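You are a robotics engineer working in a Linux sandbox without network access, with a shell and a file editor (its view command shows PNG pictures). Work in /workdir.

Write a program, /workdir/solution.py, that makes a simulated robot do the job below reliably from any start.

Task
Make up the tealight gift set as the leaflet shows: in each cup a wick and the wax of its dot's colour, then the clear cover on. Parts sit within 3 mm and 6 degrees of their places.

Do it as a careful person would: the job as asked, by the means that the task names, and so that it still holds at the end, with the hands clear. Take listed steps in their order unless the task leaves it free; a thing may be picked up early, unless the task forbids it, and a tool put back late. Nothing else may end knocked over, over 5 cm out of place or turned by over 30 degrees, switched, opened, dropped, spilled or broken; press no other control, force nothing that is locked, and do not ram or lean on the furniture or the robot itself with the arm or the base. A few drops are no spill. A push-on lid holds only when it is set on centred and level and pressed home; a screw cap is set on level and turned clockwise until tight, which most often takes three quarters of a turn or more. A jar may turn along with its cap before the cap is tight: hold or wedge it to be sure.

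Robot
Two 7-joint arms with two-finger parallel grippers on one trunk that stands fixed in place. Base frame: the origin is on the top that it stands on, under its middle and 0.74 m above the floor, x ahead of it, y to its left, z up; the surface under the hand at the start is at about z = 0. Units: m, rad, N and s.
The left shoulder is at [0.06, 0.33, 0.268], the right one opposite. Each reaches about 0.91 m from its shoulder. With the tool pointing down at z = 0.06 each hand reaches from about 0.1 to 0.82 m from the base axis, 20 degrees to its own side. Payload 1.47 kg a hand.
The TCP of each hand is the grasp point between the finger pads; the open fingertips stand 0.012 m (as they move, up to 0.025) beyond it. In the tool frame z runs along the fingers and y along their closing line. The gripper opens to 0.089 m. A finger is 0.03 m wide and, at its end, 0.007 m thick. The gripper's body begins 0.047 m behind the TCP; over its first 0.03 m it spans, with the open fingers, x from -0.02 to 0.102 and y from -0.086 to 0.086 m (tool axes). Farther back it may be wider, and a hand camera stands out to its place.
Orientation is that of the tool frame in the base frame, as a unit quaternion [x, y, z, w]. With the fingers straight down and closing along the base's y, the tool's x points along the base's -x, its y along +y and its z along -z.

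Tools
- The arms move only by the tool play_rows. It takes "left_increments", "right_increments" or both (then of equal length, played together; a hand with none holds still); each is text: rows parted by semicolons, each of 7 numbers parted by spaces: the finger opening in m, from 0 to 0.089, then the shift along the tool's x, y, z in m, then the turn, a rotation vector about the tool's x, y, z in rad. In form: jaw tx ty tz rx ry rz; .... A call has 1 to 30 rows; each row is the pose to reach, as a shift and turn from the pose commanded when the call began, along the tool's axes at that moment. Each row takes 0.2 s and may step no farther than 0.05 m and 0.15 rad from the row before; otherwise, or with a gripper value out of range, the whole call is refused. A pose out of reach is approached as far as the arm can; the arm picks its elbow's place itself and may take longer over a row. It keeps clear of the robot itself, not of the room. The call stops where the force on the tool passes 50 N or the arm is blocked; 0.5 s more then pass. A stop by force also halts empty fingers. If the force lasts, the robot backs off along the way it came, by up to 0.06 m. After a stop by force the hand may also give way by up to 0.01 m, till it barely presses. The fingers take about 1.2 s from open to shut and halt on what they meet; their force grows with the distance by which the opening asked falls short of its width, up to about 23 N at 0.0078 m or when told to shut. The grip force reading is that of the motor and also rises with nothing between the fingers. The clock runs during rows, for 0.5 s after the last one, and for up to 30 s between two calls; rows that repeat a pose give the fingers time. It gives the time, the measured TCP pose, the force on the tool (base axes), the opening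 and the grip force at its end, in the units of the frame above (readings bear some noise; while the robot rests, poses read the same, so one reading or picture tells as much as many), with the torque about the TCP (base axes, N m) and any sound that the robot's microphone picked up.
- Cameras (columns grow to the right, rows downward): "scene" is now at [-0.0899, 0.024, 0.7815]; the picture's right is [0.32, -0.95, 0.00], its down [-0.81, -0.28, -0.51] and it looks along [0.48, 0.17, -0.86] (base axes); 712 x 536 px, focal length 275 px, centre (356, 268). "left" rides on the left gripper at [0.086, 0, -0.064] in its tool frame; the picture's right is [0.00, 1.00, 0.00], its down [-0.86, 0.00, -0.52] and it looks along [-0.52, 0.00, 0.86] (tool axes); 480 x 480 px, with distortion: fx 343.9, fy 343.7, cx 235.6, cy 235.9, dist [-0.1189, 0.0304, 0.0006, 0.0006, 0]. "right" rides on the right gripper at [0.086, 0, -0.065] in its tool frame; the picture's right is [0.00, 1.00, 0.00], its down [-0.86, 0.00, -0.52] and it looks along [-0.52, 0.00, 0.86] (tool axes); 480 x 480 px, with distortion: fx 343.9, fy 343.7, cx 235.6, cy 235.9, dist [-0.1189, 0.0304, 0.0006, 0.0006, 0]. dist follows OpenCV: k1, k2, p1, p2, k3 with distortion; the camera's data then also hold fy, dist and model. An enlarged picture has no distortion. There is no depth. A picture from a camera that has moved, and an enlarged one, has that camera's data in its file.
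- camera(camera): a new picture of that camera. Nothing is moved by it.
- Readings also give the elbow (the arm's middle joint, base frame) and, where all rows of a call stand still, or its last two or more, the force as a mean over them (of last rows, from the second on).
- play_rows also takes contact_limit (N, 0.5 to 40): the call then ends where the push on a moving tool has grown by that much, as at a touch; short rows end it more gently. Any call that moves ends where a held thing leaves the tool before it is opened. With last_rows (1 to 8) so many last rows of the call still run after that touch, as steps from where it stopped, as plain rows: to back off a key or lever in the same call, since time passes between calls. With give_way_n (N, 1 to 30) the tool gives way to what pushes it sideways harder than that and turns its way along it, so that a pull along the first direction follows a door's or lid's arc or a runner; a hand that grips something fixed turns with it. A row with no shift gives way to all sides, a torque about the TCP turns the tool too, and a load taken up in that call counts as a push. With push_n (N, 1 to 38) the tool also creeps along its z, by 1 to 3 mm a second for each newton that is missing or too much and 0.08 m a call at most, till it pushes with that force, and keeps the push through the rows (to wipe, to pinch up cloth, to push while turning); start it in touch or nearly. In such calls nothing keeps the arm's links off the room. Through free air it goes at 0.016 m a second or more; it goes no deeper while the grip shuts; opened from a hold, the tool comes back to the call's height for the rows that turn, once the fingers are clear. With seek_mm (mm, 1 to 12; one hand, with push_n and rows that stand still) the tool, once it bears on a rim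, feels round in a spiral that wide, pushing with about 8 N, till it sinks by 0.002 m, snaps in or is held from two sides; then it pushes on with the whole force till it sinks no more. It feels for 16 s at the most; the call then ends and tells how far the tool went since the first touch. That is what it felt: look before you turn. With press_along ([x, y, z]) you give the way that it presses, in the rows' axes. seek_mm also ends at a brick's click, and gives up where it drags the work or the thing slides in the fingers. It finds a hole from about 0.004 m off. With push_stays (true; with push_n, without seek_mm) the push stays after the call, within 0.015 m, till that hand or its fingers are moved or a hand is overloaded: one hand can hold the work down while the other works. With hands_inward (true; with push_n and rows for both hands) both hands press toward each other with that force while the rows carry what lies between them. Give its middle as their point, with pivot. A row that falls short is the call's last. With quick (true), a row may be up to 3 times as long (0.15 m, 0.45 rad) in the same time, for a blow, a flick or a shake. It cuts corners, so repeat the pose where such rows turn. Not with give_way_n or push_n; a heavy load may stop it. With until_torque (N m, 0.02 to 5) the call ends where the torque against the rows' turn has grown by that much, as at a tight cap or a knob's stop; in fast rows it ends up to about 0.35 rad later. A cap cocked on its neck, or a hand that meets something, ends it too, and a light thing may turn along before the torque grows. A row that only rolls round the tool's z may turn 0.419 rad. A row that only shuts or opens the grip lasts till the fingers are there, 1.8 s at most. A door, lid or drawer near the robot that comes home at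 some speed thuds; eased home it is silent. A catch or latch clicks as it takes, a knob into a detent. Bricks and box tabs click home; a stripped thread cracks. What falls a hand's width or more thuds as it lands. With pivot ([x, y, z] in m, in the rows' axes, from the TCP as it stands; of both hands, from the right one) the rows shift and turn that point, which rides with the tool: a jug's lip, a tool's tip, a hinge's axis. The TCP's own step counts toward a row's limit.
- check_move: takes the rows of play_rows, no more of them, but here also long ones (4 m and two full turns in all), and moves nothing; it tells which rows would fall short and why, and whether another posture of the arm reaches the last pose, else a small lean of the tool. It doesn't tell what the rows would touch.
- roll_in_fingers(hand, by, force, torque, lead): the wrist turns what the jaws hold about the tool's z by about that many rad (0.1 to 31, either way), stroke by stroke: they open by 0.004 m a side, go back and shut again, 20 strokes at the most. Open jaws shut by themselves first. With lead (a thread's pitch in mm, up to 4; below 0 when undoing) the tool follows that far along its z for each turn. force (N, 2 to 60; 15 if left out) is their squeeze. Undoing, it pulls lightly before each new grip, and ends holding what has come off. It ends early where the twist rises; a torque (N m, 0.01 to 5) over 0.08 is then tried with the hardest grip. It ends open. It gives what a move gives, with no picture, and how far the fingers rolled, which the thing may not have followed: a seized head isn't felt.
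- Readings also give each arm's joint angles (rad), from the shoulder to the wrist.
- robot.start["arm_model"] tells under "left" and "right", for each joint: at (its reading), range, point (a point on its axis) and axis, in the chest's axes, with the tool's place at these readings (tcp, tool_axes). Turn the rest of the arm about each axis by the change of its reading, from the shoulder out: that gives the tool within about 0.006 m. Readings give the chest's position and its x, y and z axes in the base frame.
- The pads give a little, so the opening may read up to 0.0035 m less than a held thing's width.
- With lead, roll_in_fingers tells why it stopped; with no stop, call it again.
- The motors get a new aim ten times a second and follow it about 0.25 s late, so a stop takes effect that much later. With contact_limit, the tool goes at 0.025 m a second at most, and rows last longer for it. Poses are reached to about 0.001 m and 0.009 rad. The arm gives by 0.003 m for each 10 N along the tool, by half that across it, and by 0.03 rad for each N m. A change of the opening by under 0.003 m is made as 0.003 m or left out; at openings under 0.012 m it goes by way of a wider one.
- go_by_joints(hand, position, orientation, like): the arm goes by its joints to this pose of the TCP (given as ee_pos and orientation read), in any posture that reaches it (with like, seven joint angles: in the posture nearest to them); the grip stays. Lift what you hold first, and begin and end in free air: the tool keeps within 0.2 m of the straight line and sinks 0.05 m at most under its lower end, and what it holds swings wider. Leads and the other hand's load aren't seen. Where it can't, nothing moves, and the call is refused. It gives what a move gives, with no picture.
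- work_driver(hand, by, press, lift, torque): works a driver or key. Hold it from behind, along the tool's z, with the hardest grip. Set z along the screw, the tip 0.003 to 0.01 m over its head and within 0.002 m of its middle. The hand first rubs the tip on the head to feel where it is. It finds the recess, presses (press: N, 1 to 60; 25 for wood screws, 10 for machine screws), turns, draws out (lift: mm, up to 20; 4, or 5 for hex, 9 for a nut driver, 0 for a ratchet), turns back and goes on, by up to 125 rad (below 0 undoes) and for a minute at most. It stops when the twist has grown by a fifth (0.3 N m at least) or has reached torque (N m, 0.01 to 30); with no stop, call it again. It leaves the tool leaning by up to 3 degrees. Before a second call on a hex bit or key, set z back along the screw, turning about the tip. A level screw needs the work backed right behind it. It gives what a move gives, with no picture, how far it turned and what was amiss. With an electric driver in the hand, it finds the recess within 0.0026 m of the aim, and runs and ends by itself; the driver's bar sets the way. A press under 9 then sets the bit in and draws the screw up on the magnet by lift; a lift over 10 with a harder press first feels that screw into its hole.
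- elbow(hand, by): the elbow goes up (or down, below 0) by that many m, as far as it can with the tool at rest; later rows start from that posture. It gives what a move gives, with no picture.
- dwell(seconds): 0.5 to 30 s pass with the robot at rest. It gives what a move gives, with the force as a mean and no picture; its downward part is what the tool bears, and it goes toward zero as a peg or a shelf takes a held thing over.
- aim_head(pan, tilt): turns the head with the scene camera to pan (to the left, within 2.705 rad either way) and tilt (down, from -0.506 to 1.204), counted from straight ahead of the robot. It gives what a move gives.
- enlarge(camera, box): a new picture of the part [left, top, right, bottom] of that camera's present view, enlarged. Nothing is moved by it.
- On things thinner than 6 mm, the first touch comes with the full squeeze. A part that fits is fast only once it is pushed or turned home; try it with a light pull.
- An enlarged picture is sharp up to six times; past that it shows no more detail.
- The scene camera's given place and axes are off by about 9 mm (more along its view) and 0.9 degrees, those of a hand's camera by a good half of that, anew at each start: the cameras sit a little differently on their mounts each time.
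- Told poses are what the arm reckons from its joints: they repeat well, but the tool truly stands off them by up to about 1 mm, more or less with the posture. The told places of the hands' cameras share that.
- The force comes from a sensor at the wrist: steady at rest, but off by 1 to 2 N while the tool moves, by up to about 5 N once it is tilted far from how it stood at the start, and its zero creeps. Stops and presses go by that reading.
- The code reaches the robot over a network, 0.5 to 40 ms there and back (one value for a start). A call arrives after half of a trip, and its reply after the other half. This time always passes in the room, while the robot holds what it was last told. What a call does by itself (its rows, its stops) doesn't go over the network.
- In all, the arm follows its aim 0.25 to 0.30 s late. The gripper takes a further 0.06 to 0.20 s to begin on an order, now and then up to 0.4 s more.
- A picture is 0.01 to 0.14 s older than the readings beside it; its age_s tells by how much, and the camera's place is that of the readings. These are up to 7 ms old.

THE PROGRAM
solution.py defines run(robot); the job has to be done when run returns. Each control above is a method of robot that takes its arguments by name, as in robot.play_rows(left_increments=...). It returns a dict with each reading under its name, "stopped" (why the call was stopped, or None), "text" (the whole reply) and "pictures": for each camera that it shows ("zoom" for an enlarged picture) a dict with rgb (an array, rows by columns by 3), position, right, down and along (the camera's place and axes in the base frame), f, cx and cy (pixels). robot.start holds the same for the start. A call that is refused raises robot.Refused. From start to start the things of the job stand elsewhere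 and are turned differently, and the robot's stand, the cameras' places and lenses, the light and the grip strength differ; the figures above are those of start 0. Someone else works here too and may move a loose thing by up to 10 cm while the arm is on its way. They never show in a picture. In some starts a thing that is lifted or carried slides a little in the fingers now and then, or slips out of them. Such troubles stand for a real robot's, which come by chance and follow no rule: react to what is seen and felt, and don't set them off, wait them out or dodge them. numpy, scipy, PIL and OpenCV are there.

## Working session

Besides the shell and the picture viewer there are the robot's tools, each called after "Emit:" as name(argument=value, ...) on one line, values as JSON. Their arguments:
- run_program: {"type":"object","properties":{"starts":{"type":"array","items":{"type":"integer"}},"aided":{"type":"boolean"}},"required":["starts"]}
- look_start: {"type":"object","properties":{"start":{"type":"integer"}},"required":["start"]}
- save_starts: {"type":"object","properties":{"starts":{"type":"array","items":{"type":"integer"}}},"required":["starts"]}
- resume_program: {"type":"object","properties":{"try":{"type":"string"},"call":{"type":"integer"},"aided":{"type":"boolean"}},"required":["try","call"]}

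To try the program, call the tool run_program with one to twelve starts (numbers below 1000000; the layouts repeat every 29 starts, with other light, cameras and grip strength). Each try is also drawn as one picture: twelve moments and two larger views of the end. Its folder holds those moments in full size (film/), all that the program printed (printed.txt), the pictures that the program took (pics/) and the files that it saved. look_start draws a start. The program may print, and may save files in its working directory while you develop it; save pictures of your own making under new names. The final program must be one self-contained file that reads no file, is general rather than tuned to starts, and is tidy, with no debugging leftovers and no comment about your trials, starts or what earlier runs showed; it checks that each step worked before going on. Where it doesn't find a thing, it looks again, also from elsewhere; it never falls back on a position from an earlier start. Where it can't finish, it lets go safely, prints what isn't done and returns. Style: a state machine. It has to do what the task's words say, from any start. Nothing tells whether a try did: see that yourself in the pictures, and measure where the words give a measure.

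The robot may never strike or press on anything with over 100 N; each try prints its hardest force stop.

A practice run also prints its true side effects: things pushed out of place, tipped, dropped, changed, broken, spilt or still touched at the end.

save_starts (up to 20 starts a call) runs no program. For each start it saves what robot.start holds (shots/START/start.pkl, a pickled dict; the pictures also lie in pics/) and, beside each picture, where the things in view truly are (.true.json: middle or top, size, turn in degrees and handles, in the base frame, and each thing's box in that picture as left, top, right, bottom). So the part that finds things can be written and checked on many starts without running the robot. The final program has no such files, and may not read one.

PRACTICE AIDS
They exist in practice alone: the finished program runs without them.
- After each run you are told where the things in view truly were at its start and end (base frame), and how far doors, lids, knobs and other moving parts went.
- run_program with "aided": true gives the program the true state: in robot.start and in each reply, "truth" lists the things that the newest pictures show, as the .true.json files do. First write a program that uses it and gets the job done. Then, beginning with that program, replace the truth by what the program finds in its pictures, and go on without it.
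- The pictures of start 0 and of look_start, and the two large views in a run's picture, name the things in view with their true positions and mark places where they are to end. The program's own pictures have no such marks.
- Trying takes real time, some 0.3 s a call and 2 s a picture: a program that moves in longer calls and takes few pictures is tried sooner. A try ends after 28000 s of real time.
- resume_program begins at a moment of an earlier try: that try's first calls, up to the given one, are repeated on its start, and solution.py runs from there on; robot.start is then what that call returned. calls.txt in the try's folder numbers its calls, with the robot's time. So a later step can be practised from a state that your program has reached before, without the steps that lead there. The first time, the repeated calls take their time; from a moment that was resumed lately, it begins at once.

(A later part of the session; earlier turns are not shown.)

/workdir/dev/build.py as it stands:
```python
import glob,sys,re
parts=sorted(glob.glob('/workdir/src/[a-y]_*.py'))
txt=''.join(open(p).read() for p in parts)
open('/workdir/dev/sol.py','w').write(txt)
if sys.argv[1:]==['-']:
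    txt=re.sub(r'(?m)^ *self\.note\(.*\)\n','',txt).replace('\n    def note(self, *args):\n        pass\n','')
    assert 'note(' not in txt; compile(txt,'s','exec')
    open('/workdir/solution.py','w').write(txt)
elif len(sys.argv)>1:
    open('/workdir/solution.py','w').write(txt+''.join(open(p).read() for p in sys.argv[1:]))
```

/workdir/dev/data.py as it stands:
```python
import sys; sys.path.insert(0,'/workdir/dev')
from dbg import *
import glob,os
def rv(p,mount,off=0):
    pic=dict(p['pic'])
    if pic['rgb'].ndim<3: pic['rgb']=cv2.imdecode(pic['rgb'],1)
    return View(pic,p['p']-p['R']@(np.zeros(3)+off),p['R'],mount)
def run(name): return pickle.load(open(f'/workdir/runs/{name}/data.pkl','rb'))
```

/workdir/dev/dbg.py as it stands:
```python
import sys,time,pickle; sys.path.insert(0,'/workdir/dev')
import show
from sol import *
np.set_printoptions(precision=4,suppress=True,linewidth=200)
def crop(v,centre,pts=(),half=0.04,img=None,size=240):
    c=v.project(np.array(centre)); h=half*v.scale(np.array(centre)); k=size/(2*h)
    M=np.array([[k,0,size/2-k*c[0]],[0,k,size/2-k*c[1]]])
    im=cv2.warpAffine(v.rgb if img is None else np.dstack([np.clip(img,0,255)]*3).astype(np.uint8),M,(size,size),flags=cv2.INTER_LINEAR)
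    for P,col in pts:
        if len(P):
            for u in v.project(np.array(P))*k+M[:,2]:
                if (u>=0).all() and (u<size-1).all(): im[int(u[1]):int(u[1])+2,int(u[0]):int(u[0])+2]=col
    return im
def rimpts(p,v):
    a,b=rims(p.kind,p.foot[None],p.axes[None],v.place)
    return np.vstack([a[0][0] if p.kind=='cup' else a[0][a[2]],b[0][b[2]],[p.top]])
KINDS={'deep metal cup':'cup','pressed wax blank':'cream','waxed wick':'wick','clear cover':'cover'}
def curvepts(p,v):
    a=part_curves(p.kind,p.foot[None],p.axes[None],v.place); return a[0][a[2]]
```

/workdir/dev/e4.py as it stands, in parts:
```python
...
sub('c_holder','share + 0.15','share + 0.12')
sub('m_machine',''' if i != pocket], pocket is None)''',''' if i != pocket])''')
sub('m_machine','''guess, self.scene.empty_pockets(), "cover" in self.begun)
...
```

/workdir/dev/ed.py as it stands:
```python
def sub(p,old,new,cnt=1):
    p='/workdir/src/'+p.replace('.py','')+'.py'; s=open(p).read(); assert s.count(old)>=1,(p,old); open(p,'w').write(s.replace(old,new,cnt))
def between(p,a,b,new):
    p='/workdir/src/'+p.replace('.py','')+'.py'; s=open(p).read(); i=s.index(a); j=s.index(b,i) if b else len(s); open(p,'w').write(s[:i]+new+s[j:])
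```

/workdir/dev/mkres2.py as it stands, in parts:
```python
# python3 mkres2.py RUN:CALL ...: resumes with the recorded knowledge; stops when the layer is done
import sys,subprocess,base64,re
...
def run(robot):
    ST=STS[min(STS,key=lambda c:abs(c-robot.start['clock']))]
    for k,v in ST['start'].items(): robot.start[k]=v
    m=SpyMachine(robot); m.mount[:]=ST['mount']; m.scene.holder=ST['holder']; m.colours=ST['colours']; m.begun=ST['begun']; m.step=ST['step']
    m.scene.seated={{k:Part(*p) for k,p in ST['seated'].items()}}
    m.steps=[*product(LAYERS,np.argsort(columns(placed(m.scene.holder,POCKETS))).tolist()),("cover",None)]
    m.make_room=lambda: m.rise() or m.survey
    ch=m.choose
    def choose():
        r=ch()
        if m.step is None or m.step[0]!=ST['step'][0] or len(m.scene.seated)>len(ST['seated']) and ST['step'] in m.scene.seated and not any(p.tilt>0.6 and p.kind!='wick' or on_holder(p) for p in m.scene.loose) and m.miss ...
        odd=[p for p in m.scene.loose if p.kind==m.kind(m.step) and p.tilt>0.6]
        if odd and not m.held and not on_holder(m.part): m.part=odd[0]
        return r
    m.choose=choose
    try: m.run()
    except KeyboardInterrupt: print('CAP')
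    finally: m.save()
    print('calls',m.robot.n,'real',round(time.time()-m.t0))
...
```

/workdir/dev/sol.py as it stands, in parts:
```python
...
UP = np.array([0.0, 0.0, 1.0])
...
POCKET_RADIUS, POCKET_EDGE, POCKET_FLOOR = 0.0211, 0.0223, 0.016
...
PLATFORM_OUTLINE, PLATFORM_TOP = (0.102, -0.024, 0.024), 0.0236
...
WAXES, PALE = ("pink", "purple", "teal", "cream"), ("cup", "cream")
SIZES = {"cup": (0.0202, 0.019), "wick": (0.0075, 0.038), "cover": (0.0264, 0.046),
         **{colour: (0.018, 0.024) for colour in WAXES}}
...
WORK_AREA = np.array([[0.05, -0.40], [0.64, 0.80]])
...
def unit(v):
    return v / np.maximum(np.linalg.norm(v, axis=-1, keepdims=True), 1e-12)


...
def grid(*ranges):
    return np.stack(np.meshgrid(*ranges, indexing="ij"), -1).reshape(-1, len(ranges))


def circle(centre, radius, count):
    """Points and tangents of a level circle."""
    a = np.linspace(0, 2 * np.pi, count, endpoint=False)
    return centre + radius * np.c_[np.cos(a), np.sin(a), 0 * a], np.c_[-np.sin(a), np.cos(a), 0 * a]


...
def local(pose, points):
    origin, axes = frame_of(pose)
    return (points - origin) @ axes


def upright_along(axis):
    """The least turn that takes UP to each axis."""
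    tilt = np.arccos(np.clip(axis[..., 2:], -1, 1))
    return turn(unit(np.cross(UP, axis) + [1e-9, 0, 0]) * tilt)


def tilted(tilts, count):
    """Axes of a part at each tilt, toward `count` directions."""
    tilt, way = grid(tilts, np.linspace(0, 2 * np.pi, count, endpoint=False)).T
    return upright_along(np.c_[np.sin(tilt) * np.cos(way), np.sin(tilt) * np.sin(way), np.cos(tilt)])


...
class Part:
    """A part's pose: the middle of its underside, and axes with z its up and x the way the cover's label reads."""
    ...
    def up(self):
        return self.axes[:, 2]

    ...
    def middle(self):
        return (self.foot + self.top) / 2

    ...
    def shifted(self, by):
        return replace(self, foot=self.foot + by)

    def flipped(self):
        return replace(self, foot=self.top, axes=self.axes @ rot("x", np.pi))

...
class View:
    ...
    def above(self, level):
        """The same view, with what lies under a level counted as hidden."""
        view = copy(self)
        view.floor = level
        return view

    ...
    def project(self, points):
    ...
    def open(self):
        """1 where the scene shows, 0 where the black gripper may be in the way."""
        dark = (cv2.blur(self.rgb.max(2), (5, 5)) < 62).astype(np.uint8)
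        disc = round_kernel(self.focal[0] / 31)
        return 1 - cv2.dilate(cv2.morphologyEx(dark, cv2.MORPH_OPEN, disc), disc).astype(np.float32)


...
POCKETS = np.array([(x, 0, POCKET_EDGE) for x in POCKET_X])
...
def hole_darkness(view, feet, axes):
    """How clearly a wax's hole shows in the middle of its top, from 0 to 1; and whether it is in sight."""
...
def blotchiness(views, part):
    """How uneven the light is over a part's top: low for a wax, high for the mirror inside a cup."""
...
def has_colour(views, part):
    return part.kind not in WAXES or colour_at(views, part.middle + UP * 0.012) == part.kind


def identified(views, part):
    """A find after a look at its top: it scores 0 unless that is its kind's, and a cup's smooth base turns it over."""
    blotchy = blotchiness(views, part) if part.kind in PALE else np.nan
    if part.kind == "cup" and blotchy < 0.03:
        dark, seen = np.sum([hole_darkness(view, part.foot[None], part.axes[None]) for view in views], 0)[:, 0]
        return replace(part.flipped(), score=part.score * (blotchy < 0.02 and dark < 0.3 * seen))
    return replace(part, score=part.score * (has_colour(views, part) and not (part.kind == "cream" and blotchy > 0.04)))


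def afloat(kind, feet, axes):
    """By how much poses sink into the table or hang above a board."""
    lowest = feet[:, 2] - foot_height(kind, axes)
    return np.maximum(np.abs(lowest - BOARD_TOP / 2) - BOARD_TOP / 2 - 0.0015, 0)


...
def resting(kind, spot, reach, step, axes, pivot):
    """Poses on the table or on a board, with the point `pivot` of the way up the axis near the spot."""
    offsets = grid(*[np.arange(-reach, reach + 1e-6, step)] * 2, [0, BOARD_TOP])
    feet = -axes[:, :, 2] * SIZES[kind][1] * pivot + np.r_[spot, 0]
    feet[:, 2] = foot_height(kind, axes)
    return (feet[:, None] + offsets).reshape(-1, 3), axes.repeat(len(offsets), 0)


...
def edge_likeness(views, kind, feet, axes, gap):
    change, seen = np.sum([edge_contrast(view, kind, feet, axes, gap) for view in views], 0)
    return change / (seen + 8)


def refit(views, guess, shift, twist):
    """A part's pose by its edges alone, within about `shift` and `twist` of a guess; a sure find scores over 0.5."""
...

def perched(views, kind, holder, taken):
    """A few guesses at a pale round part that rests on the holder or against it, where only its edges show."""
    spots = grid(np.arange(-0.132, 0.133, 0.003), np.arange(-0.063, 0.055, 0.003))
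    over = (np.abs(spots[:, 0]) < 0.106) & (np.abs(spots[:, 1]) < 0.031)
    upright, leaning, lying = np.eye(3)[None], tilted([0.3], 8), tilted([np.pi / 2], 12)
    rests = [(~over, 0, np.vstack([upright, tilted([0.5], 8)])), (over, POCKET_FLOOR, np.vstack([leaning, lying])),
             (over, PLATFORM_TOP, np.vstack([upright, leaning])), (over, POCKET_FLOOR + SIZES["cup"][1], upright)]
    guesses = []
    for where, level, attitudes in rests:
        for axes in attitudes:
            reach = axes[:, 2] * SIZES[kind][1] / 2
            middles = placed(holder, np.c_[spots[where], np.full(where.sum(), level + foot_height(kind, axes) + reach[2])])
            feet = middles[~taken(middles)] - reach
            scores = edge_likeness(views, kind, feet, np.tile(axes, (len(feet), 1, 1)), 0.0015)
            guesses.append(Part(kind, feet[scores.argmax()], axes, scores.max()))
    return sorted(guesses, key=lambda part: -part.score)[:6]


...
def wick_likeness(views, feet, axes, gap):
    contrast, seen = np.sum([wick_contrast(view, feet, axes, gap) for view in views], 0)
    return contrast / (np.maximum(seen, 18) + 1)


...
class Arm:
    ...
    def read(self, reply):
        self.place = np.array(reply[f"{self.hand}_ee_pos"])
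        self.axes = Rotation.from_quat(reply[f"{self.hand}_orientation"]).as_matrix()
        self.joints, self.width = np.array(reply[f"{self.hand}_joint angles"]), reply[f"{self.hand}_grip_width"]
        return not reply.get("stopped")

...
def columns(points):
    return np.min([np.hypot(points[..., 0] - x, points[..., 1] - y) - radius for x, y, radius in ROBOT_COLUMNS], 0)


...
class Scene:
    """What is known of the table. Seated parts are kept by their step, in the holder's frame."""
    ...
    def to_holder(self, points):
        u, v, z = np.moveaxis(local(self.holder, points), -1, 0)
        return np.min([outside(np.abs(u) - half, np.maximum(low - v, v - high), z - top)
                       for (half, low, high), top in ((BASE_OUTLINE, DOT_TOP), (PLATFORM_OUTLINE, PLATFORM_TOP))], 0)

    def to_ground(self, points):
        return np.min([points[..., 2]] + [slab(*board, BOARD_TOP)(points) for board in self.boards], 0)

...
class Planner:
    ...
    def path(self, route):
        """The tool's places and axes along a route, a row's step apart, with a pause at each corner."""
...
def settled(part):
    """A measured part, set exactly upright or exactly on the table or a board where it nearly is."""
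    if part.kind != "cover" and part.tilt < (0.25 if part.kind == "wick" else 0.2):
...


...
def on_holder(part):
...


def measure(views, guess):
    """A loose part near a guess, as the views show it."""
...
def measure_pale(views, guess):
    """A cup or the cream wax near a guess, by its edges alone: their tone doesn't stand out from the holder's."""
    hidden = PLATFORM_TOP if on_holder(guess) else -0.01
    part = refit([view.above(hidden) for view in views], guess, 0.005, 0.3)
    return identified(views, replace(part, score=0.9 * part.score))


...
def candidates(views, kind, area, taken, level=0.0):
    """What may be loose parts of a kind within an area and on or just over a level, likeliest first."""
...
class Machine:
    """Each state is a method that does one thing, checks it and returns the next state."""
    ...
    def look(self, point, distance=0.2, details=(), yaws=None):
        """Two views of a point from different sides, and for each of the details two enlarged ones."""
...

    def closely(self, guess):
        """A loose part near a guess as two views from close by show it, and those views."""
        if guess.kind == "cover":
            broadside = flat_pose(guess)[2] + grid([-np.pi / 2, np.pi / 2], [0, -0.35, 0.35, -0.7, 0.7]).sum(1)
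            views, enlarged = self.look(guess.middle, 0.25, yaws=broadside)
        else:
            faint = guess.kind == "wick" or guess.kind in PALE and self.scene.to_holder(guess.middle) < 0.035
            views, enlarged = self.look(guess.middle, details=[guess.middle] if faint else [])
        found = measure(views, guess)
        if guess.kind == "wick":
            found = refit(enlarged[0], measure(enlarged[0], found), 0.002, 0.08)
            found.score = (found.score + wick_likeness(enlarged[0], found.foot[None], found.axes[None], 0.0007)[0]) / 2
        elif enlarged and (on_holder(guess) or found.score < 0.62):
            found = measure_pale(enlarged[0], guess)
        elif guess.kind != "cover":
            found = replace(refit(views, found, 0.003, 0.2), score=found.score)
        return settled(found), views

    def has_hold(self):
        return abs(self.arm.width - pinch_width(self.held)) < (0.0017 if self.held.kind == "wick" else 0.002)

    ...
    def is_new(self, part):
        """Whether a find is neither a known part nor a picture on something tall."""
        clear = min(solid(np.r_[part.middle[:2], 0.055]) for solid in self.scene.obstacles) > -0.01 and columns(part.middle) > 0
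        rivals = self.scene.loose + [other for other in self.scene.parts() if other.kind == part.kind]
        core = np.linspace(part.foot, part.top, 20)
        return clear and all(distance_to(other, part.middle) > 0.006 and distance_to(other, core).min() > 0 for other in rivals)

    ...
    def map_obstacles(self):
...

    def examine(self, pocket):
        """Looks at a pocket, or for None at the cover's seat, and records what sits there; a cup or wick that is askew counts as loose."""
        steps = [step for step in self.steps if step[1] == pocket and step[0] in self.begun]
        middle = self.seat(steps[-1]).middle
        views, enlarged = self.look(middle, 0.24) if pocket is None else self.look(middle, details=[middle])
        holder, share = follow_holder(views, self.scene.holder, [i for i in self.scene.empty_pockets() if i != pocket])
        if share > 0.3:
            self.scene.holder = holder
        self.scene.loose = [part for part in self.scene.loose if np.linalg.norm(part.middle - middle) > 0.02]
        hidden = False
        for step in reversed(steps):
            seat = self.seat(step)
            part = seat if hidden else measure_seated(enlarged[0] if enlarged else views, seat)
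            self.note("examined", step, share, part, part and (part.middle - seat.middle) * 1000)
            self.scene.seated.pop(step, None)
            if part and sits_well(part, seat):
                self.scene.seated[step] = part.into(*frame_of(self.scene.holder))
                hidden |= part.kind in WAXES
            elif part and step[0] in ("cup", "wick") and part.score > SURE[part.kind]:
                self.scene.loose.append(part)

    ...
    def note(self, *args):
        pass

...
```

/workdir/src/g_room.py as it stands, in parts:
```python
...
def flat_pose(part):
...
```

View /workdir/dev/m.png

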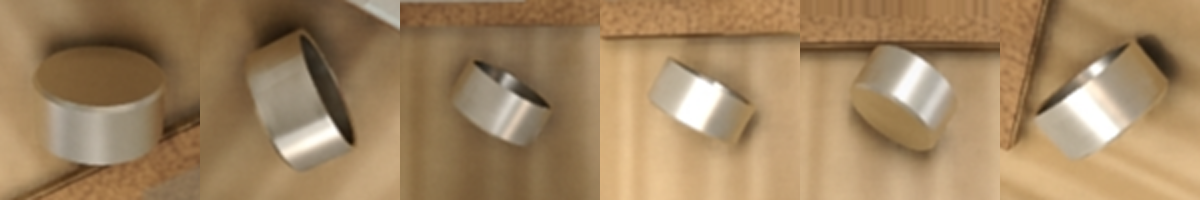

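```bash
cd /workdir/dev; python3 - <<'EOF'
from ed import *
between('d_parts','def identified(','def afloat(','''def identified(views, part):
    """A round find after a look at its ends: a wax must show its colour, and a cup no hole; a cup's smoother end is its base."""
    if part.kind != "cup":
        blotchy = part.kind == "cream" and blotchiness(views, part) > 0.04
        return replace(part, score=part.score * (has_colour(views, part) and not blotchy))
    mouth, base = np.nan_to_num([blotchiness(views, end) for end in (part, part.flipped())], nan=0.027)
    dark, seen = np.sum([hole_darkness(view, part.foot[None], part.axes[None]) for view in views], 0)[:, 0]
    return replace(part.flipped() if mouth < base else part, score=part.score * (dark <= 0.4 * seen))


''')
sub('e_edges','def perched(','''def toppled(views, kind, spot):
    """A guess at a round part that lies on its side near a spot."""
    feet, axes = resting(kind, spot, 0.012, 0.003, tilted([np.pi / 2], 24), 0.5)
    best = edge_likeness(views, kind, feet, axes, 0.0015).argmax()
    return Part(kind, feet[best], axes[best])


def perched(''')
between('m_machine','    def closely(','    def has_hold(','''    def closely(self, guess):
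        """A loose part near a guess as two views from close by show it, and those views."""
        sides = grid([0, np.pi], [0, -0.35, 0.35, -0.7, 0.7]).sum(1)
        if guess.kind == "cover":
            views = self.look(guess.middle, 0.25, yaws=flat_pose(guess)[2] - np.pi / 2 + sides)[0]
            return measure(views, guess), views
        ends = np.arctan2(guess.up[1], guess.up[0]) + sides if guess.kind == "cup" and np.sin(guess.tilt) > 0.9 else None
        views, (enlarged,) = self.look(guess.middle, details=[guess.middle], yaws=ends)
        found = measure(views, guess)
        if guess.kind == "wick":
            found = refit(enlarged, measure(enlarged, found), 0.002, 0.08)
            found.score = (found.score + wick_likeness(enlarged, found.foot[None], found.axes[None], 0.0007)[0]) / 2
        elif guess.kind in PALE and (on_holder(guess) or found.score < 0.8):
            guesses = [guess] if on_holder(guess) else [guess, found, toppled(views, guess.kind, guess.middle[:2])]
            found = max((measure_pale(enlarged, part) for part in guesses), key=lambda part: part.score)
        else:
            found = replace(refit(views, found, 0.003, 0.2), score=found.score)
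        return settled(found), views

''')
sub('m_machine','''            self.note("examined", step''','''            if part and step == self.step and part.kind == "cup":
                part = identified(views, part)
            self.note("examined", step''')
EOF
python3 build.py; grep -h "located <c[ur]" ../runs/0{20,24,25,26,28,33}*/log.txt | grep -o " s[01]\.[0-9]" | sort | uniq -c; grep -n "def cover_guesses" -A75 ../src/g_room.py | head -120
```

```text
      1  s0.6
      1  s0.7
      5  s0.8
      7  s0.9
    330  s1.0
171:def cover_guesses(views, area, taken):
172-    """Flat poses where the views show a hazy bar, with or without a warm label; taken(points) tells where tall things are."""
173-    def weights(labelled, u, v):
174-        body = outside(np.abs(u) - COVER_HALF_LENGTH, np.abs(v) - SIZES["cover"][0])
175-        label = (body < 0) & (np.abs(u) < LABEL_HALF_LENGTH) & labelled
176-        around = (body > 0.006) & (body < 0.018)
177-        hazy = (body < 0) & ~label
178-        return (5 * label + around) / (5 * label + around).sum() - hazy / hazy.sum()
179-
180-    cells = table_cells(area, 0.004)
181-    free = ~ndimage.binary_dilation(taken(np.dstack([cells, np.full(cells.shape[:2], 0.065)])), iterations=7)
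182-    wood = wood_tones(views)
183-    images = [np.where(np.abs(view.tint) < 0.15, np.clip(view.warmth - wood[0] - wood[1], -0.2, 0), -0.1) for view in views]
184-    return [pose for labelled, level, count in ((True, 0.052, 2), (False, 0.03, 5))
185-            for pose in best_matches(mosaic(views, images, cells, level, free), cells, partial(weights, labelled), 0.13, count)]
186-
187-
188-def wood_tones(views):
189-    cells = table_cells(WORK_AREA, 0.01)
190-    return np.median(np.concatenate([flat[seen] for flat, seen in (flatten(v, v.tones, cells, 0) for v in views)]), 0)
191-
192-
193-def find_boards(views, wood):
194-    """The cork boards, as (pose, half length, half width)."""
195-    cells = table_cells(WORK_AREA)
196-    images = [np.sign(cv2.blur(view.warmth, (5, 5)) - wood[0] - wood[1] - 0.2) for view in views]
197-    cork = np.uint8(mosaic(views, images, cells, BOARD_TOP) > 0)
198-    count, labels = cv2.connectedComponents(cv2.morphologyEx(cork, cv2.MORPH_OPEN, round_kernel(0.016 / MAP_STEP)))
199-    boards = []
200-    for patch in (cells[labels == i] for i in range(1, count)):
201-        if len(patch) * MAP_STEP ** 2 > 0.004:
202-            middle, size, angle = cv2.minAreaRect(np.float32(patch * 1000))
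203-            boards.append((np.r_[np.array(middle) / 1000, np.radians(angle)], *(np.array(size) / 2000 + MAP_STEP / 2)))
204-    return boards
205-
206-
207-def distance_to(part, points):
208-    radius, height = SIZES[part.kind]
209-    u, v, z = np.moveaxis((points - part.foot) @ part.axes, -1, 0)
210-    if part.kind == "cover":
211-        return outside(np.abs(u) - COVER_HALF_LENGTH, np.abs(v) - radius, np.abs(z - height / 2) - height / 2)
212-    across = np.hypot(u, v)
213-    if part.kind == "wick":
214-        return np.minimum(outside(across - radius, np.abs(z - DISC_HEIGHT / 2) - DISC_HEIGHT / 2),
215-                          outside(across - STEM_RADIUS, np.abs(z - height / 2) - height / 2))
216-    return outside(across - radius, np.abs(z - height / 2) - height / 2)
217-
218-
219-def find_obstacles(views, wood, known):
220-    """Distance functions of the leaflet, the basket and whatever else hides the table but isn't known."""
221-    cells = table_cells(ROOM, 0.005)
222-    pale = [np.tanh((wood[0] + wood[1] - 0.09 - cv2.blur(view.warmth, (3, 3))) / 0.05) for view in views]
223-    grey = [np.where(view.hues < 0, image, 0) for view, image in zip(views, pale)]
224-    found = []
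225-
226-    def unexplained(images, z):
227-        points = np.dstack([cells, np.full(cells.shape[:2], 0.012)])
228-        free = np.min([distance(points) for distance in [known, *found]], 0) > 0.012
229-        return np.where(free, mosaic(views, images, cells, z), -1)
230-
231-    def leaflet_score(poses):
232-        return step_across(views, grey, poses, loop(*LEAFLET, 0, -0.004), loop(*LEAFLET, 0, 0.004))
233-
234-    def rim_score(poses):
235-        rim = loop(*BASKET, BASKET_RIM, -0.0015, 0.03)
236-        return sum(step_across(views, bright, poses, rim, loop(*BASKET, BASKET_RIM, grow, 0.03)) for grow in (-0.006, 0.003)) / 2
237-
238-    guess = best_matches(unexplained(grey, 0), cells, leaflet_weights, 0.26, 1)[0]
239-    score, pose = polish(leaflet_score, guess, 0.012, 3)
240-    if score > 0.2:
241-        found.append(tent(pose))
242-    bright = [view.paleness for view in views]
243-    ridges = [cv2.blur(np.tanh(pale_detail(view, 0.011)), (5, 5)) * (image > 0) for view, image in zip(views, grey)]
244-    guesses = best_matches(np.maximum(unexplained(ridges, BASKET_RIM), 0), cells, rim_weights, 0.2, 3)
245-    score, pose = max((polish(rim_score, guess, 0.006, 3) for guess in guesses), key=lambda fit: fit[0])
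246-    if score > 0.2:
```

```bash
cd /workdir/dev; cat > t40.py <<'EOF'
from data import *
import multiprocessing as mp
cv2.setNumThreads(1)
def load(name):
    D=run(name); out=[]
    for d in [d for d in D['data'] if d['state']=='locate' and d['part'][0]=='wick' and len(d['pics'])==4][:2]:
        V=[rv(p,D['mount']) for p in d['pics'][0::2]]; E=[rv(p,D['mount']) for p in d['pics'][1::2]]; w=Part(*d['part'])
        g=Part('cup',np.r_[w.middle[:2],w.lowest])
        out.append([measure_pale(E,x).score for x in (g,toppled(V,'cup',g.middle[:2]))]+[w.lowest])
    return out
names=sorted(os.path.basename(n) for n in glob.glob('/workdir/runs/028*'))
with mp.Pool(2) as p: A=np.array([o for r in p.map(load,names) for o in r])
print(A.round(2).T)
D=run('034_start322')
for d in D['data']:
    if d['state']=='survey':
        V=[rv(p,D['mount']) for p in d['pics']]
        print([ (p.middle.round(3),round(p.score,2)) for p in candidates(V,'cover',WORK_AREA,lambda P:columns(P)<0)[:3]])
EOF
time python3 t40.py; grep -n "loose" ../runs/033_start322/log.txt | cut -c1-60; grep -l "missing \[[^]]*cover" ../runs/0{20,24,25,26,28,33}*/log.txt
```

```text
[[0.23 0.25 0.26 0.2  0.28 0.23 0.25 0.28 0.25 0.27 0.24 0.23 0.23 0.27 0.25 0.23 0.31 0.32 0.24 0.21 0.26 0.24 0.24 0.26]
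 [0.5  0.36 0.39 0.31 0.34 0.43 0.3  0.32 0.51 0.35 0.4  0.37 0.51 0.52 0.31 0.52 0.49 0.39 0.3  0.28 0.37 0.49 0.48 0.36]
 [0.01 0.01 0.01 0.   0.01 0.01 0.01 0.01 0.01 0.01 0.01 0.01 0.   0.   0.01 0.01 0.01 0.01 0.01 0.01 0.01 0.01 0.01 0.  ]]
[(array([ 0.399, -0.18 ,  0.032]), np.float64(0.97)), (array([ 0.399, -0.18 ,  0.033]), np.float64(0.97)), (array([0.507, 0.016, 0.028]), np.float64(0.71))]
[(array([ 0.399, -0.18 ,  0.034]), np.float64(0.92)), (array([ 0.399, -0.18 ,  0.032]), np.float64(0.91)), (array([0.293, 0.081, 0.031]), np.float64(0.49))]
8:      loose 13 missing [] ['<cup [427.5 229.6  17.1] up[-0
42:      loose 11 missing ['cup'] ['<cup [427.6 229.6  16.8]
78:      loose 9 missing ['cup'] []
93:      loose 9 missing ['cup'] []
../runs/020_start244/log.txt
../runs/020_start247/log.txt
../runs/020_start248/log.txt
../runs/020_start255/log.txt
real	0m59.814s
user	1m16.275s
sys	0m6.966s
```

```bash
cd /workdir/dev; python3 - <<'EOF'
s=open('mkres2.py').read()
s=s.replace("    ch=m.choose\n","    ts=m.take_stock\n    m.take_stock=lambda: (m.map_obstacles() if m.scene.obstacles==[unexplored] else None) or ts()\n    ch=m.choose\n")
open('mkres2.py','w').write(s)
EOF
python3 mkres2.py 033_start322:141 033_start327:331 033_start329:211 033_start330:339 >/dev/null; cat > sh.sh <<'EOF'
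grep -v "^\[carry\|^\[insert\|holder \[\|inserted\|^\[inspect\|^\[recover\|<wick\|None None\|  shift" /workdir/runs/$1/log.txt | sed 's/ clock.*real/ real/; s/ cpu.*//' | cut -c1-${2:-200}
EOF
```

```text
(no output)
```

Emit:
resume_program(try="033_start322", call=141, aided=true)

```text
start 322: the program ran to its end; ended at 539 s after 188 calls; force stops 0; side effects: none; picture: runs/035_start322/film.png
truly, at the start (base frame, m): tealight holder middle [0.29, 0.075, 0.012], turned -159.0 degrees; deep metal cup middle [0.397, 0.35, 0.019], turned 147.0 degrees; waxed wick middle [0.283, 0.431, 0.028], turned -25.0 degrees; pressed wax blank middle [0.328, -0.13, 0.021], turned 81.0 degrees; deep metal cup middle [0.235, 0.247, 0.019], turned -148.0 degrees; pressed wax blank middle [0.241, -0.202, 0.021], turned 55.0 degrees; deep metal cup middle [0.221, 0.376, 0.019], turned 56.0 degrees; waxed wick middle [0.233, 0.453, 0.028], turned -25.0 degrees; pressed wax blank middle [0.318, -0.221, 0.021], turned 90.0 degrees; deep metal cup middle [0.428, 0.23, 0.017], turned 161.0 degrees; pressed wax blank middle [0.226, -0.08, 0.021], turned 119.0 degrees; clear cover middle [0.399, -0.18, 0.032], turned -90.0 degrees; folded teal t-shirt middle [0.379, -0.479, 0.029], turned -89.0 degrees; folded teal t-shirt middle [0.396, -0.474, 0.009], turned -91.0 degrees; gift set leaflet middle [0.592, 0.108, 0.133], turned -97.0 degrees; wax board middle [0.323, -0.181, 0.005], turned -90.0 degrees
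truly, at the end (base frame, m): tealight holder middle [0.29, 0.075, 0.012], turned -159.0 degrees; deep metal cup middle [0.221, 0.043, 0.026], turned 147.0 degrees; waxed wick middle [0.283, 0.431, 0.028], turned -25.0 degrees; pressed wax blank middle [0.328, -0.13, 0.021], turned 81.0 degrees; deep metal cup middle [0.235, 0.247, 0.019], turned -148.0 degrees; waxed wick middle [0.444, 0.413, 0.019], turned -151.0 degrees; pressed wax blank middle [0.241, -0.202, 0.021], turned 55.0 degrees; deep metal cup middle [0.269, 0.06, 0.026], turned -60.0 degrees; waxed wick middle [0.233, 0.453, 0.028], turned -25.0 degrees; pressed wax blank middle [0.318, -0.221, 0.021], turned 90.0 degrees; deep metal cup middle [0.428, 0.23, 0.017], turned 161.0 degrees; pressed wax blank middle [0.226, -0.08, 0.021], turned 119.0 degrees; clear cover middle [0.399, -0.18, 0.032], turned -90.0 degrees; wax board middle [0.323, -0.181, 0.005], turned -90.0 degrees; gift set leaflet middle [0.592, 0.108, 0.133], turned -97.0 degrees; cup board middle [0.325, 0.345, 0.005], turned -90.0 degrees
CAP
calls 188 real 342
```

Emit:
resume_program(try="033_start327", call=331, aided=true)

```text
start 327: the program ran to its end; ended at 1440 s after 497 calls; force stops 0; side effects: none; picture: runs/036_start327/film.png
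truly, at the start (base frame, m): tealight holder middle [0.343, 0.151, 0.012], turned 42.0 degrees; deep metal cup middle [0.292, 0.377, 0.019], turned -84.0 degrees; pressed wax blank middle [0.285, 0.011, 0.021], turned 1.0 degrees; deep metal cup middle [0.377, 0.302, 0.01], turned -93.0 degrees; pressed wax blank middle [0.25, -0.125, 0.021], turned 90.0 degrees; deep metal cup middle [0.279, 0.444, 0.019], turned 92.0 degrees; pressed wax blank middle [0.32, -0.125, 0.021], turned 90.0 degrees; deep metal cup middle [0.369, 0.453, 0.019], turned 85.0 degrees; waxed wick middle [0.441, 0.34, 0.019], turned 107.0 degrees; pressed wax blank middle [0.315, -0.06, 0.021], turned -143.0 degrees; clear cover middle [0.401, -0.085, 0.032], turned -90.0 degrees; gift set leaflet middle [0.584, 0.196, 0.133], turned -89.0 degrees; wax board middle [0.325, -0.085, 0.005], turned -90.0 degrees; folded teal t-shirt middle [0.379, -0.379, 0.029], turned -89.0 degrees; folded teal t-shirt middle [0.396, -0.374, 0.009], turned -91.0 degrees; cup board middle [0.329, 0.454, 0.005], turned -95.0 degrees
truly, at the end (base frame, m): tealight holder middle [0.343, 0.151, 0.012], turned 42.0 degrees; deep metal cup middle [0.283, 0.104, 0.026], turned -160.0 degrees; pressed wax blank middle [0.285, 0.011, 0.021], turned 1.0 degrees; deep metal cup middle [0.399, 0.21, 0.036], turned -23.0 degrees; pressed wax blank middle [0.25, -0.125, 0.021], turned 90.0 degrees; deep metal cup middle [0.36, 0.172, 0.026], turned 77.0 degrees; pressed wax blank middle [0.32, -0.125, 0.021], turned 90.0 degrees; deep metal cup middle [0.321, 0.138, 0.026], turned 86.0 degrees; waxed wick middle [0.441, 0.34, 0.019], turned 107.0 degrees; pressed wax blank middle [0.315, -0.06, 0.021], turned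 -143.0 degrees; clear cover middle [0.401, -0.085, 0.032], turned -90.0 degrees; cup board middle [0.329, 0.454, 0.005], turned -95.0 degrees; gift set leaflet middle [0.584, 0.196, 0.133], turned -89.0 degrees; teal t-shirt middle [0.323, 0.734, 0.05], its own corners (two of the hem, then the upper outer ends) [[0.422, 0.691, 0.006], [0.39, 0.71, 0.005], [0.42, 0.774, 0.035], [0.42, 0.759, 0.008]], the middle of its top edge [0.264, 0.756, 0.082], 12% lying open; washing basket middle [0.32, 0.74, 0.043], turned -90.0 degrees
the cup at the teal dot: no such part is in sight
the cup at the teal dot: the fingers missed the part
the cup at the teal dot: the fingers missed the part
CAP
calls 497 real 920
```

```bash
cd /workdir/dev; bash sh.sh 035_start322 | tail -14; bash sh.sh 036_start327 420 | grep -v "examined ('cup', [012])" | head -50
```

```text
[locate] ('cup', 2) call 119 real 234
   located <cup [312.9 -32.3  20.3] up[ 0.51  0.86 -0.01] t91 s0.72 err[-0.1 -0.3  0.3] t90> 
[grasp] ('cup', 2) call 129 real 249
   pick [ 0.3185 -0.0229  0.0388] [-0.1887 -0.3204 -0.9283] 0.186 <cup [-3.3  0.  21.2] up[ 0.93  0.   -0.36] t111 s0.72> 
[set_down] ('cup', 2) call 140 real 271
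   set down [0.3975 0.     0.0402] [ 0.4798  0.     -0.8774] 1.322 <cup [405.    0.   20.3] up[ 0.64 -0.    0.76] t40 s0.72> 
   touched [ 0.0003 -0.0009 -0.0011] 
[locate] ('cup', 2) call 146 real 285
   located <cup [398.4   2.6   9.5] up[0. 0. 1.] t0 s1.04 err[-0.6  0.6 -0.5] t0> 
[grasp] ('cup', 2) call 156 real 300
   pick [0.3984 0.0026 0.036 ] [ 0.  0. -1.] 0.053 <cup [ 0.   0.  26.5] up[ 0.  0. -1.] t180 s1.04> 
   held <cup [ 0.2  0.  26.4] up[-0.  0. -1.] t180 s1.04> <cup [ 0.1  0.  26.1] up[ 0.   -0.01 -1.  ] t180 s1.00> world <cup [267.4  60.9  89.2] up[ 0. -0.  1.] t0 s1.04 err[ 0.4 -0.1  0.2] t0><cup [2
[verify] ('cup', 2) call 178 real 331
   examined ('cup', 2) 0.751 <cup [268.3  60.6  26.6] up[ 0.02 -0.01  1.  ] t1 s0.81 err[-0.7  0.6  0.6] t0> [ 0.4297 -0.724   0.7478] 
[survey] ('cup', 3) call 2 real 3
[take_stock] ('cup', 3) call 68 real 107
   close look <cup [497.4 386.4   9.5] up[0. 0. 1.] t0 s0.50> <cup [490.3 387.2  17.2] up[-0.93  0.   -0.37] t111 s0.50> 
   close look <cup [179.2 679.6  30.7] up[ 0.98  0.   -0.19] t101 s0.47> <cup [190.9 674.1  26.4] up[-0.99  0.    0.12] t83 s0.33> 
   close look <cup [178.1 705.6  30.7] up[ 0.98 -0.01 -0.2 ] t102 s0.42> <cup [190.9 715.7  17.5] up[ 1.   -0.06 -0.08] t95 s0.42> 
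[search_holder] ('cup', 3) call 103 real 218
   close look <cup [320.7  99.8  21.3] up[ 0.83 -0.54  0.13] t83 s0.49> <cup [313.6  90.1  17.6] up[ 0.62 -0.69  0.36] t69 s0.51> 
   close look <cup [398.9 210.   33.2] up[-0.39 -0.92  0.05] t87 s0.48 err[-0.1  0.  -2.8] t90> <cup [399.2 210.4  35.7] up[0.39 0.92 0.  ] t90 s0.57 err[ 0.2  0.4 -0.3] t90> 
   close look <cup [427.2 193.5  29.7] up[ 0.56 -0.83  0.05] t87 s0.46> <cup [417.8 203.6  20.3] up[-0.68 -0.74 -0.01] t90 s0.44> 
  !! SETBACK no such part is in sight w 0.0888
[survey] ('cup', 3) call 144 real 308
[take_stock] ('cup', 3) call 207 real 391
   close look <cup [493.  389.6  20.7] up[-0.99  0.14 -0.06] t93 s0.53> <cup [491.4 384.5  11.8] up[-0.87  0.02 -0.49] t119 s0.52> 
   close look <cup [435.1 731.5  25.6] up[ 0.86 -0.01  0.52] t59 s0.43> <cup [447.8 729.4  22.2] up[ 0.94 -0.01 -0.35] t110 s0.42> 
[search_holder] ('cup', 3) call 226 real 462
   close look <cup [370.3 201.4  21.3] up[-0.47  0.58  0.67] t48 s0.45> <cup [366.4 207.4  15.3] up[-0.59  0.66  0.47] t62 s0.56> 
   close look <cup [285.2  65.   29.9] up[ 0.82 -0.56  0.08] t86 s0.42> <cup [291.6  61.6  31.1] up[ 0.6  -0.74 -0.31] t108 s0.56> 
   close look <cup [325.2  97.5  30. ] up[ 0.73 -0.67 -0.1 ] t96 s0.54> <cup [327.2  98.2  21.2] up[ 0.67 -0.73 -0.12] t97 s0.61> 
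[locate] ('cup', 3) call 262 real 533
   located <cup [327.7  94.6  25.7] up[ 0.63 -0.7  -0.34] t110 s0.74> 
[grasp] ('cup', 3) call 270 real 543
   pick [0.3406 0.0803 0.0385] [-0.4395  0.4867 -0.755 ] 2.076 <cup [ 6.1  0.  22.3] up[-0.93 -0.   -0.36] t111 s0.74> 
  !! SETBACK the fingers missed the part w 0.0352
[survey] ('cup', 3) call 284 real 564
[take_stock] ('cup', 3) call 347 real 630
   close look <cup [507.1   3.9  18.9] up[-0.53 -0.06  0.84] t33 s0.48> <cup [498.   -5.9  26.7] up[-0.57  0.77  0.3 ] t72 s0.43> 
   close look <cup [491.5 390.1  21.3] up[-0.98  0.11 -0.14] t98 s0.51> <cup [495.2 373.5  20.7] up[-1.    0.07 -0.06] t93 s0.53> 
[search_holder] ('cup', 3) call 365 real 700
   close look <cup [360.  136.6  21.8] up[ 0.6  -0.76  0.23] t77 s0.45> <cup [367.9 134.9  18.1] up[ 0.63 -0.71 -0.31] t108 s0.74> 
[locate] ('cup', 3) call 385 real 750
   located <cup [367.8 133.1  22.3] up[ 0.62 -0.69 -0.37] t112 s0.72> 
[grasp] ('cup', 3) call 393 real 760
   pick [0.3784 0.1213 0.038 ] [-0.1977  0.221  -0.955 ] 1.025 <cup [-10.5   0.   19.7] up[1.   0.   0.08] t85 s0.72> 
  !! SETBACK the fingers missed the part w 0.0352
[survey] ('cup', 3) call 406 real 776
[take_stock] ('cup', 3) call 471 real 844
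   close look <cup [131.9 310.9  21.9] up[-0.54  0.01  0.84] t33 s0.36> <cup [112.9 298.7  19.1] up[ 0.73 -0.46 -0.51] t120 s0.45> 
   close look <cup [499.7   1.9  21. ] up[-0.99 -0.11 -0.1 ] t96 s0.49> <cup [495.1   3.7  17.6] up[-0.94 -0.03 -0.34] t110 s0.49> 
   close look <cup [496.4 384.1  20.6] up[-0.99  0.13  0.04] t87 s0.47> <cup [498.4 394.9  21.1] up[-0.19 -0.98  0.11] t84 s0.46> 
[search_holder] ('cup', 3) call 497 real 920
```

```bash
cd /workdir/dev; python3 - <<'EOF'
from ed import *
sub('l_plan','''    def to_ground(self, points):''','''    def sunk(self, part):
        """Whether a round part would reach into the holder where this has no pocket."""
        rims = np.vstack([circle(UP * z, SIZES[part.kind][0], 36)[0] for z in (0, SIZES[part.kind][1])]) @ part.axes.T + part.foot
        pocketed = np.linalg.norm(local(self.holder, rims)[:, None, :2] - POCKETS[:, :2], axis=2).min(1) < POCKET_EDGE + 0.003
        return (np.where(pocketed, rims[:, 2] - POCKET_FLOOR, self.to_holder(rims)) < -0.004).any()

    def to_ground(self, points):''')
sub('m_machine','''    hidden = PLATFORM_TOP if on_holder(guess) else -0.01
    part = refit([view.above(hidden) for view in views], guess, 0.005, 0.3)
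    return identified(views, replace(part, score=0.9 * part.score))
''','''    part = guess
    for shift, twist in ((0.005, 0.3), (0.002, 0.1)):
        hidden = PLATFORM_TOP if on_holder(part) else -0.01
        part = identified(views, refit([view.above(hidden) for view in views], part, shift, twist))
    return replace(part, score=0.9 * part.score)
''')
sub('m_machine','''        """Whether a find is neither a known part nor a picture on something tall."""
''','''        """Whether a find is neither a known part, nor a picture on something tall, nor a piece of the robot or the holder."""
        if columns(part.middle) < 0 or part.kind in PALE and self.scene.sunk(part):
            return False
''')
sub('m_machine',''' > -0.01 and columns(part.middle) > 0
''',''' > -0.01
''')
EOF
grep -n "def outside" -A5 ../src/*.py; grep -n "^POCKETS" ../src/*.py; python3 build.py; cat > t41.py <<'EOF'
from data import *
import multiprocessing as mp, re
cv2.setNumThreads(1)
D=run('036_start327'); log=open('/workdir/runs/036_start327/log.txt').read()
G=[Part('cup',np.zeros(3),upright_along(unit(np.array(u.split(),float)))) for m,u in re.findall(r'close look <cup \[([^]]*)\] up\[([^]]*)\]',log)]
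M=[np.array(m.split(),float)/1000 for m,u in re.findall(r'close look <cup \[([^]]*)\] up\[([^]]*)\]',log)]
G=[g.shifted(m-g.middle) for g,m in zip(G,M)]
Q=[(d,d['pics'][i:i+4]) for d in D['data'] if d['state'] in('take_stock','search_holder') for i in range(4*(d['state']=='search_holder'),len(d['pics'])-3,4)]
def job(a):
    d,P=a; V=[rv(p,D['mount']) for p in P[0::2]]; E=[rv(p,D['mount']) for p in P[1::2]]
    g=min(G,key=lambda g:sum(np.linalg.norm(e.project(g.middle[None])[0]-np.array(e.size)/2) for e in E))
    m=Machine.__new__(Machine); m.scene=Scene(holder=d['holder']); m.look=lambda *a,**k:(V,[E])
    f=m.closely(g)[0]
    return f"{d['state']} {g.middle.round(3)} {m.scene.sunk(g)} -> {f.middle.round(3)} t{np.degrees(f.tilt):.0f} s{f.score:.2f} sunk {m.scene.sunk(f)}"
with mp.Pool(2) as p:
    for o in p.imap(job,Q): print(o)
EOF
time python3 t41.py
```

```text
../src/g_room.py:12:def outside(*excess):
../src/g_room.py-13-    """Distance from a solid, given by how far points lie beyond each of its bounds; negative inside."""
../src/g_room.py-14-    return np.sqrt(sum(np.maximum(e, 0) ** 2 for e in excess)) + np.minimum(np.maximum.reduce(excess), 0)
../src/g_room.py-15-
../src/g_room.py-16-
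../src/g_room.py-17-def slab(pose, half_x, half_y, top):
../src/c_holder.py:6:POCKETS = np.array([(x, 0, POCKET_EDGE) for x in POCKET_X])
take_stock [0.497 0.386 0.01 ] False -> [0.495 0.381 0.026] t72 s0.68 sunk False
take_stock [0.497 0.386 0.01 ] False -> [0.49  0.387 0.017] t112 s0.50 sunk False
take_stock [0.179 0.68  0.031] False -> [0.186 0.664 0.021] t98 s0.39 sunk False
take_stock [0.178 0.706 0.031] False -> [0.19  0.716 0.017] t97 s0.44 sunk False
search_holder [0.321 0.1   0.021] True -> [0.314 0.093 0.022] t69 s0.51 sunk True
search_holder [0.399 0.21  0.033] False -> [0.399 0.21  0.037] t91 s0.67 sunk False
search_holder [0.427 0.194 0.03 ] True -> [0.418 0.203 0.02 ] t89 s0.47 sunk True
take_stock [0.493 0.39  0.021] False -> [0.49  0.387 0.015] t118 s0.50 sunk False
take_stock [0.435 0.732 0.026] False -> [0.448 0.731 0.022] t111 s0.42 sunk False
search_holder [0.37  0.201 0.021] True -> [0.363 0.208 0.01 ] t63 s0.54 sunk True
search_holder [0.285 0.065 0.03 ] True -> [0.291 0.063 0.022] t108 s0.56 sunk True
search_holder [0.325 0.098 0.03 ] True -> [0.323 0.094 0.024] t96 s0.63 sunk True
take_stock [0.507 0.004 0.019] False -> [ 0.503 -0.008  0.021] t88 s0.26 sunk False
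take_stock [0.492 0.39  0.021] False -> [0.495 0.383 0.021] t84 s0.42 sunk False
search_holder [0.36  0.137 0.022] True -> [0.366 0.133 0.018] t108 s0.74 sunk True
take_stock [0.132 0.311 0.022] False -> [0.112 0.298 0.018] t120 s0.45 sunk False
take_stock [0.5   0.002 0.021] False -> [0.493 0.003 0.022] t111 s0.49 sunk False
take_stock [0.496 0.384 0.021] False -> [0.493 0.383 0.01 ] t123 s0.63 sunk False
real	1m8.310s
user	1m53.205s
sys	0m5.276s
```

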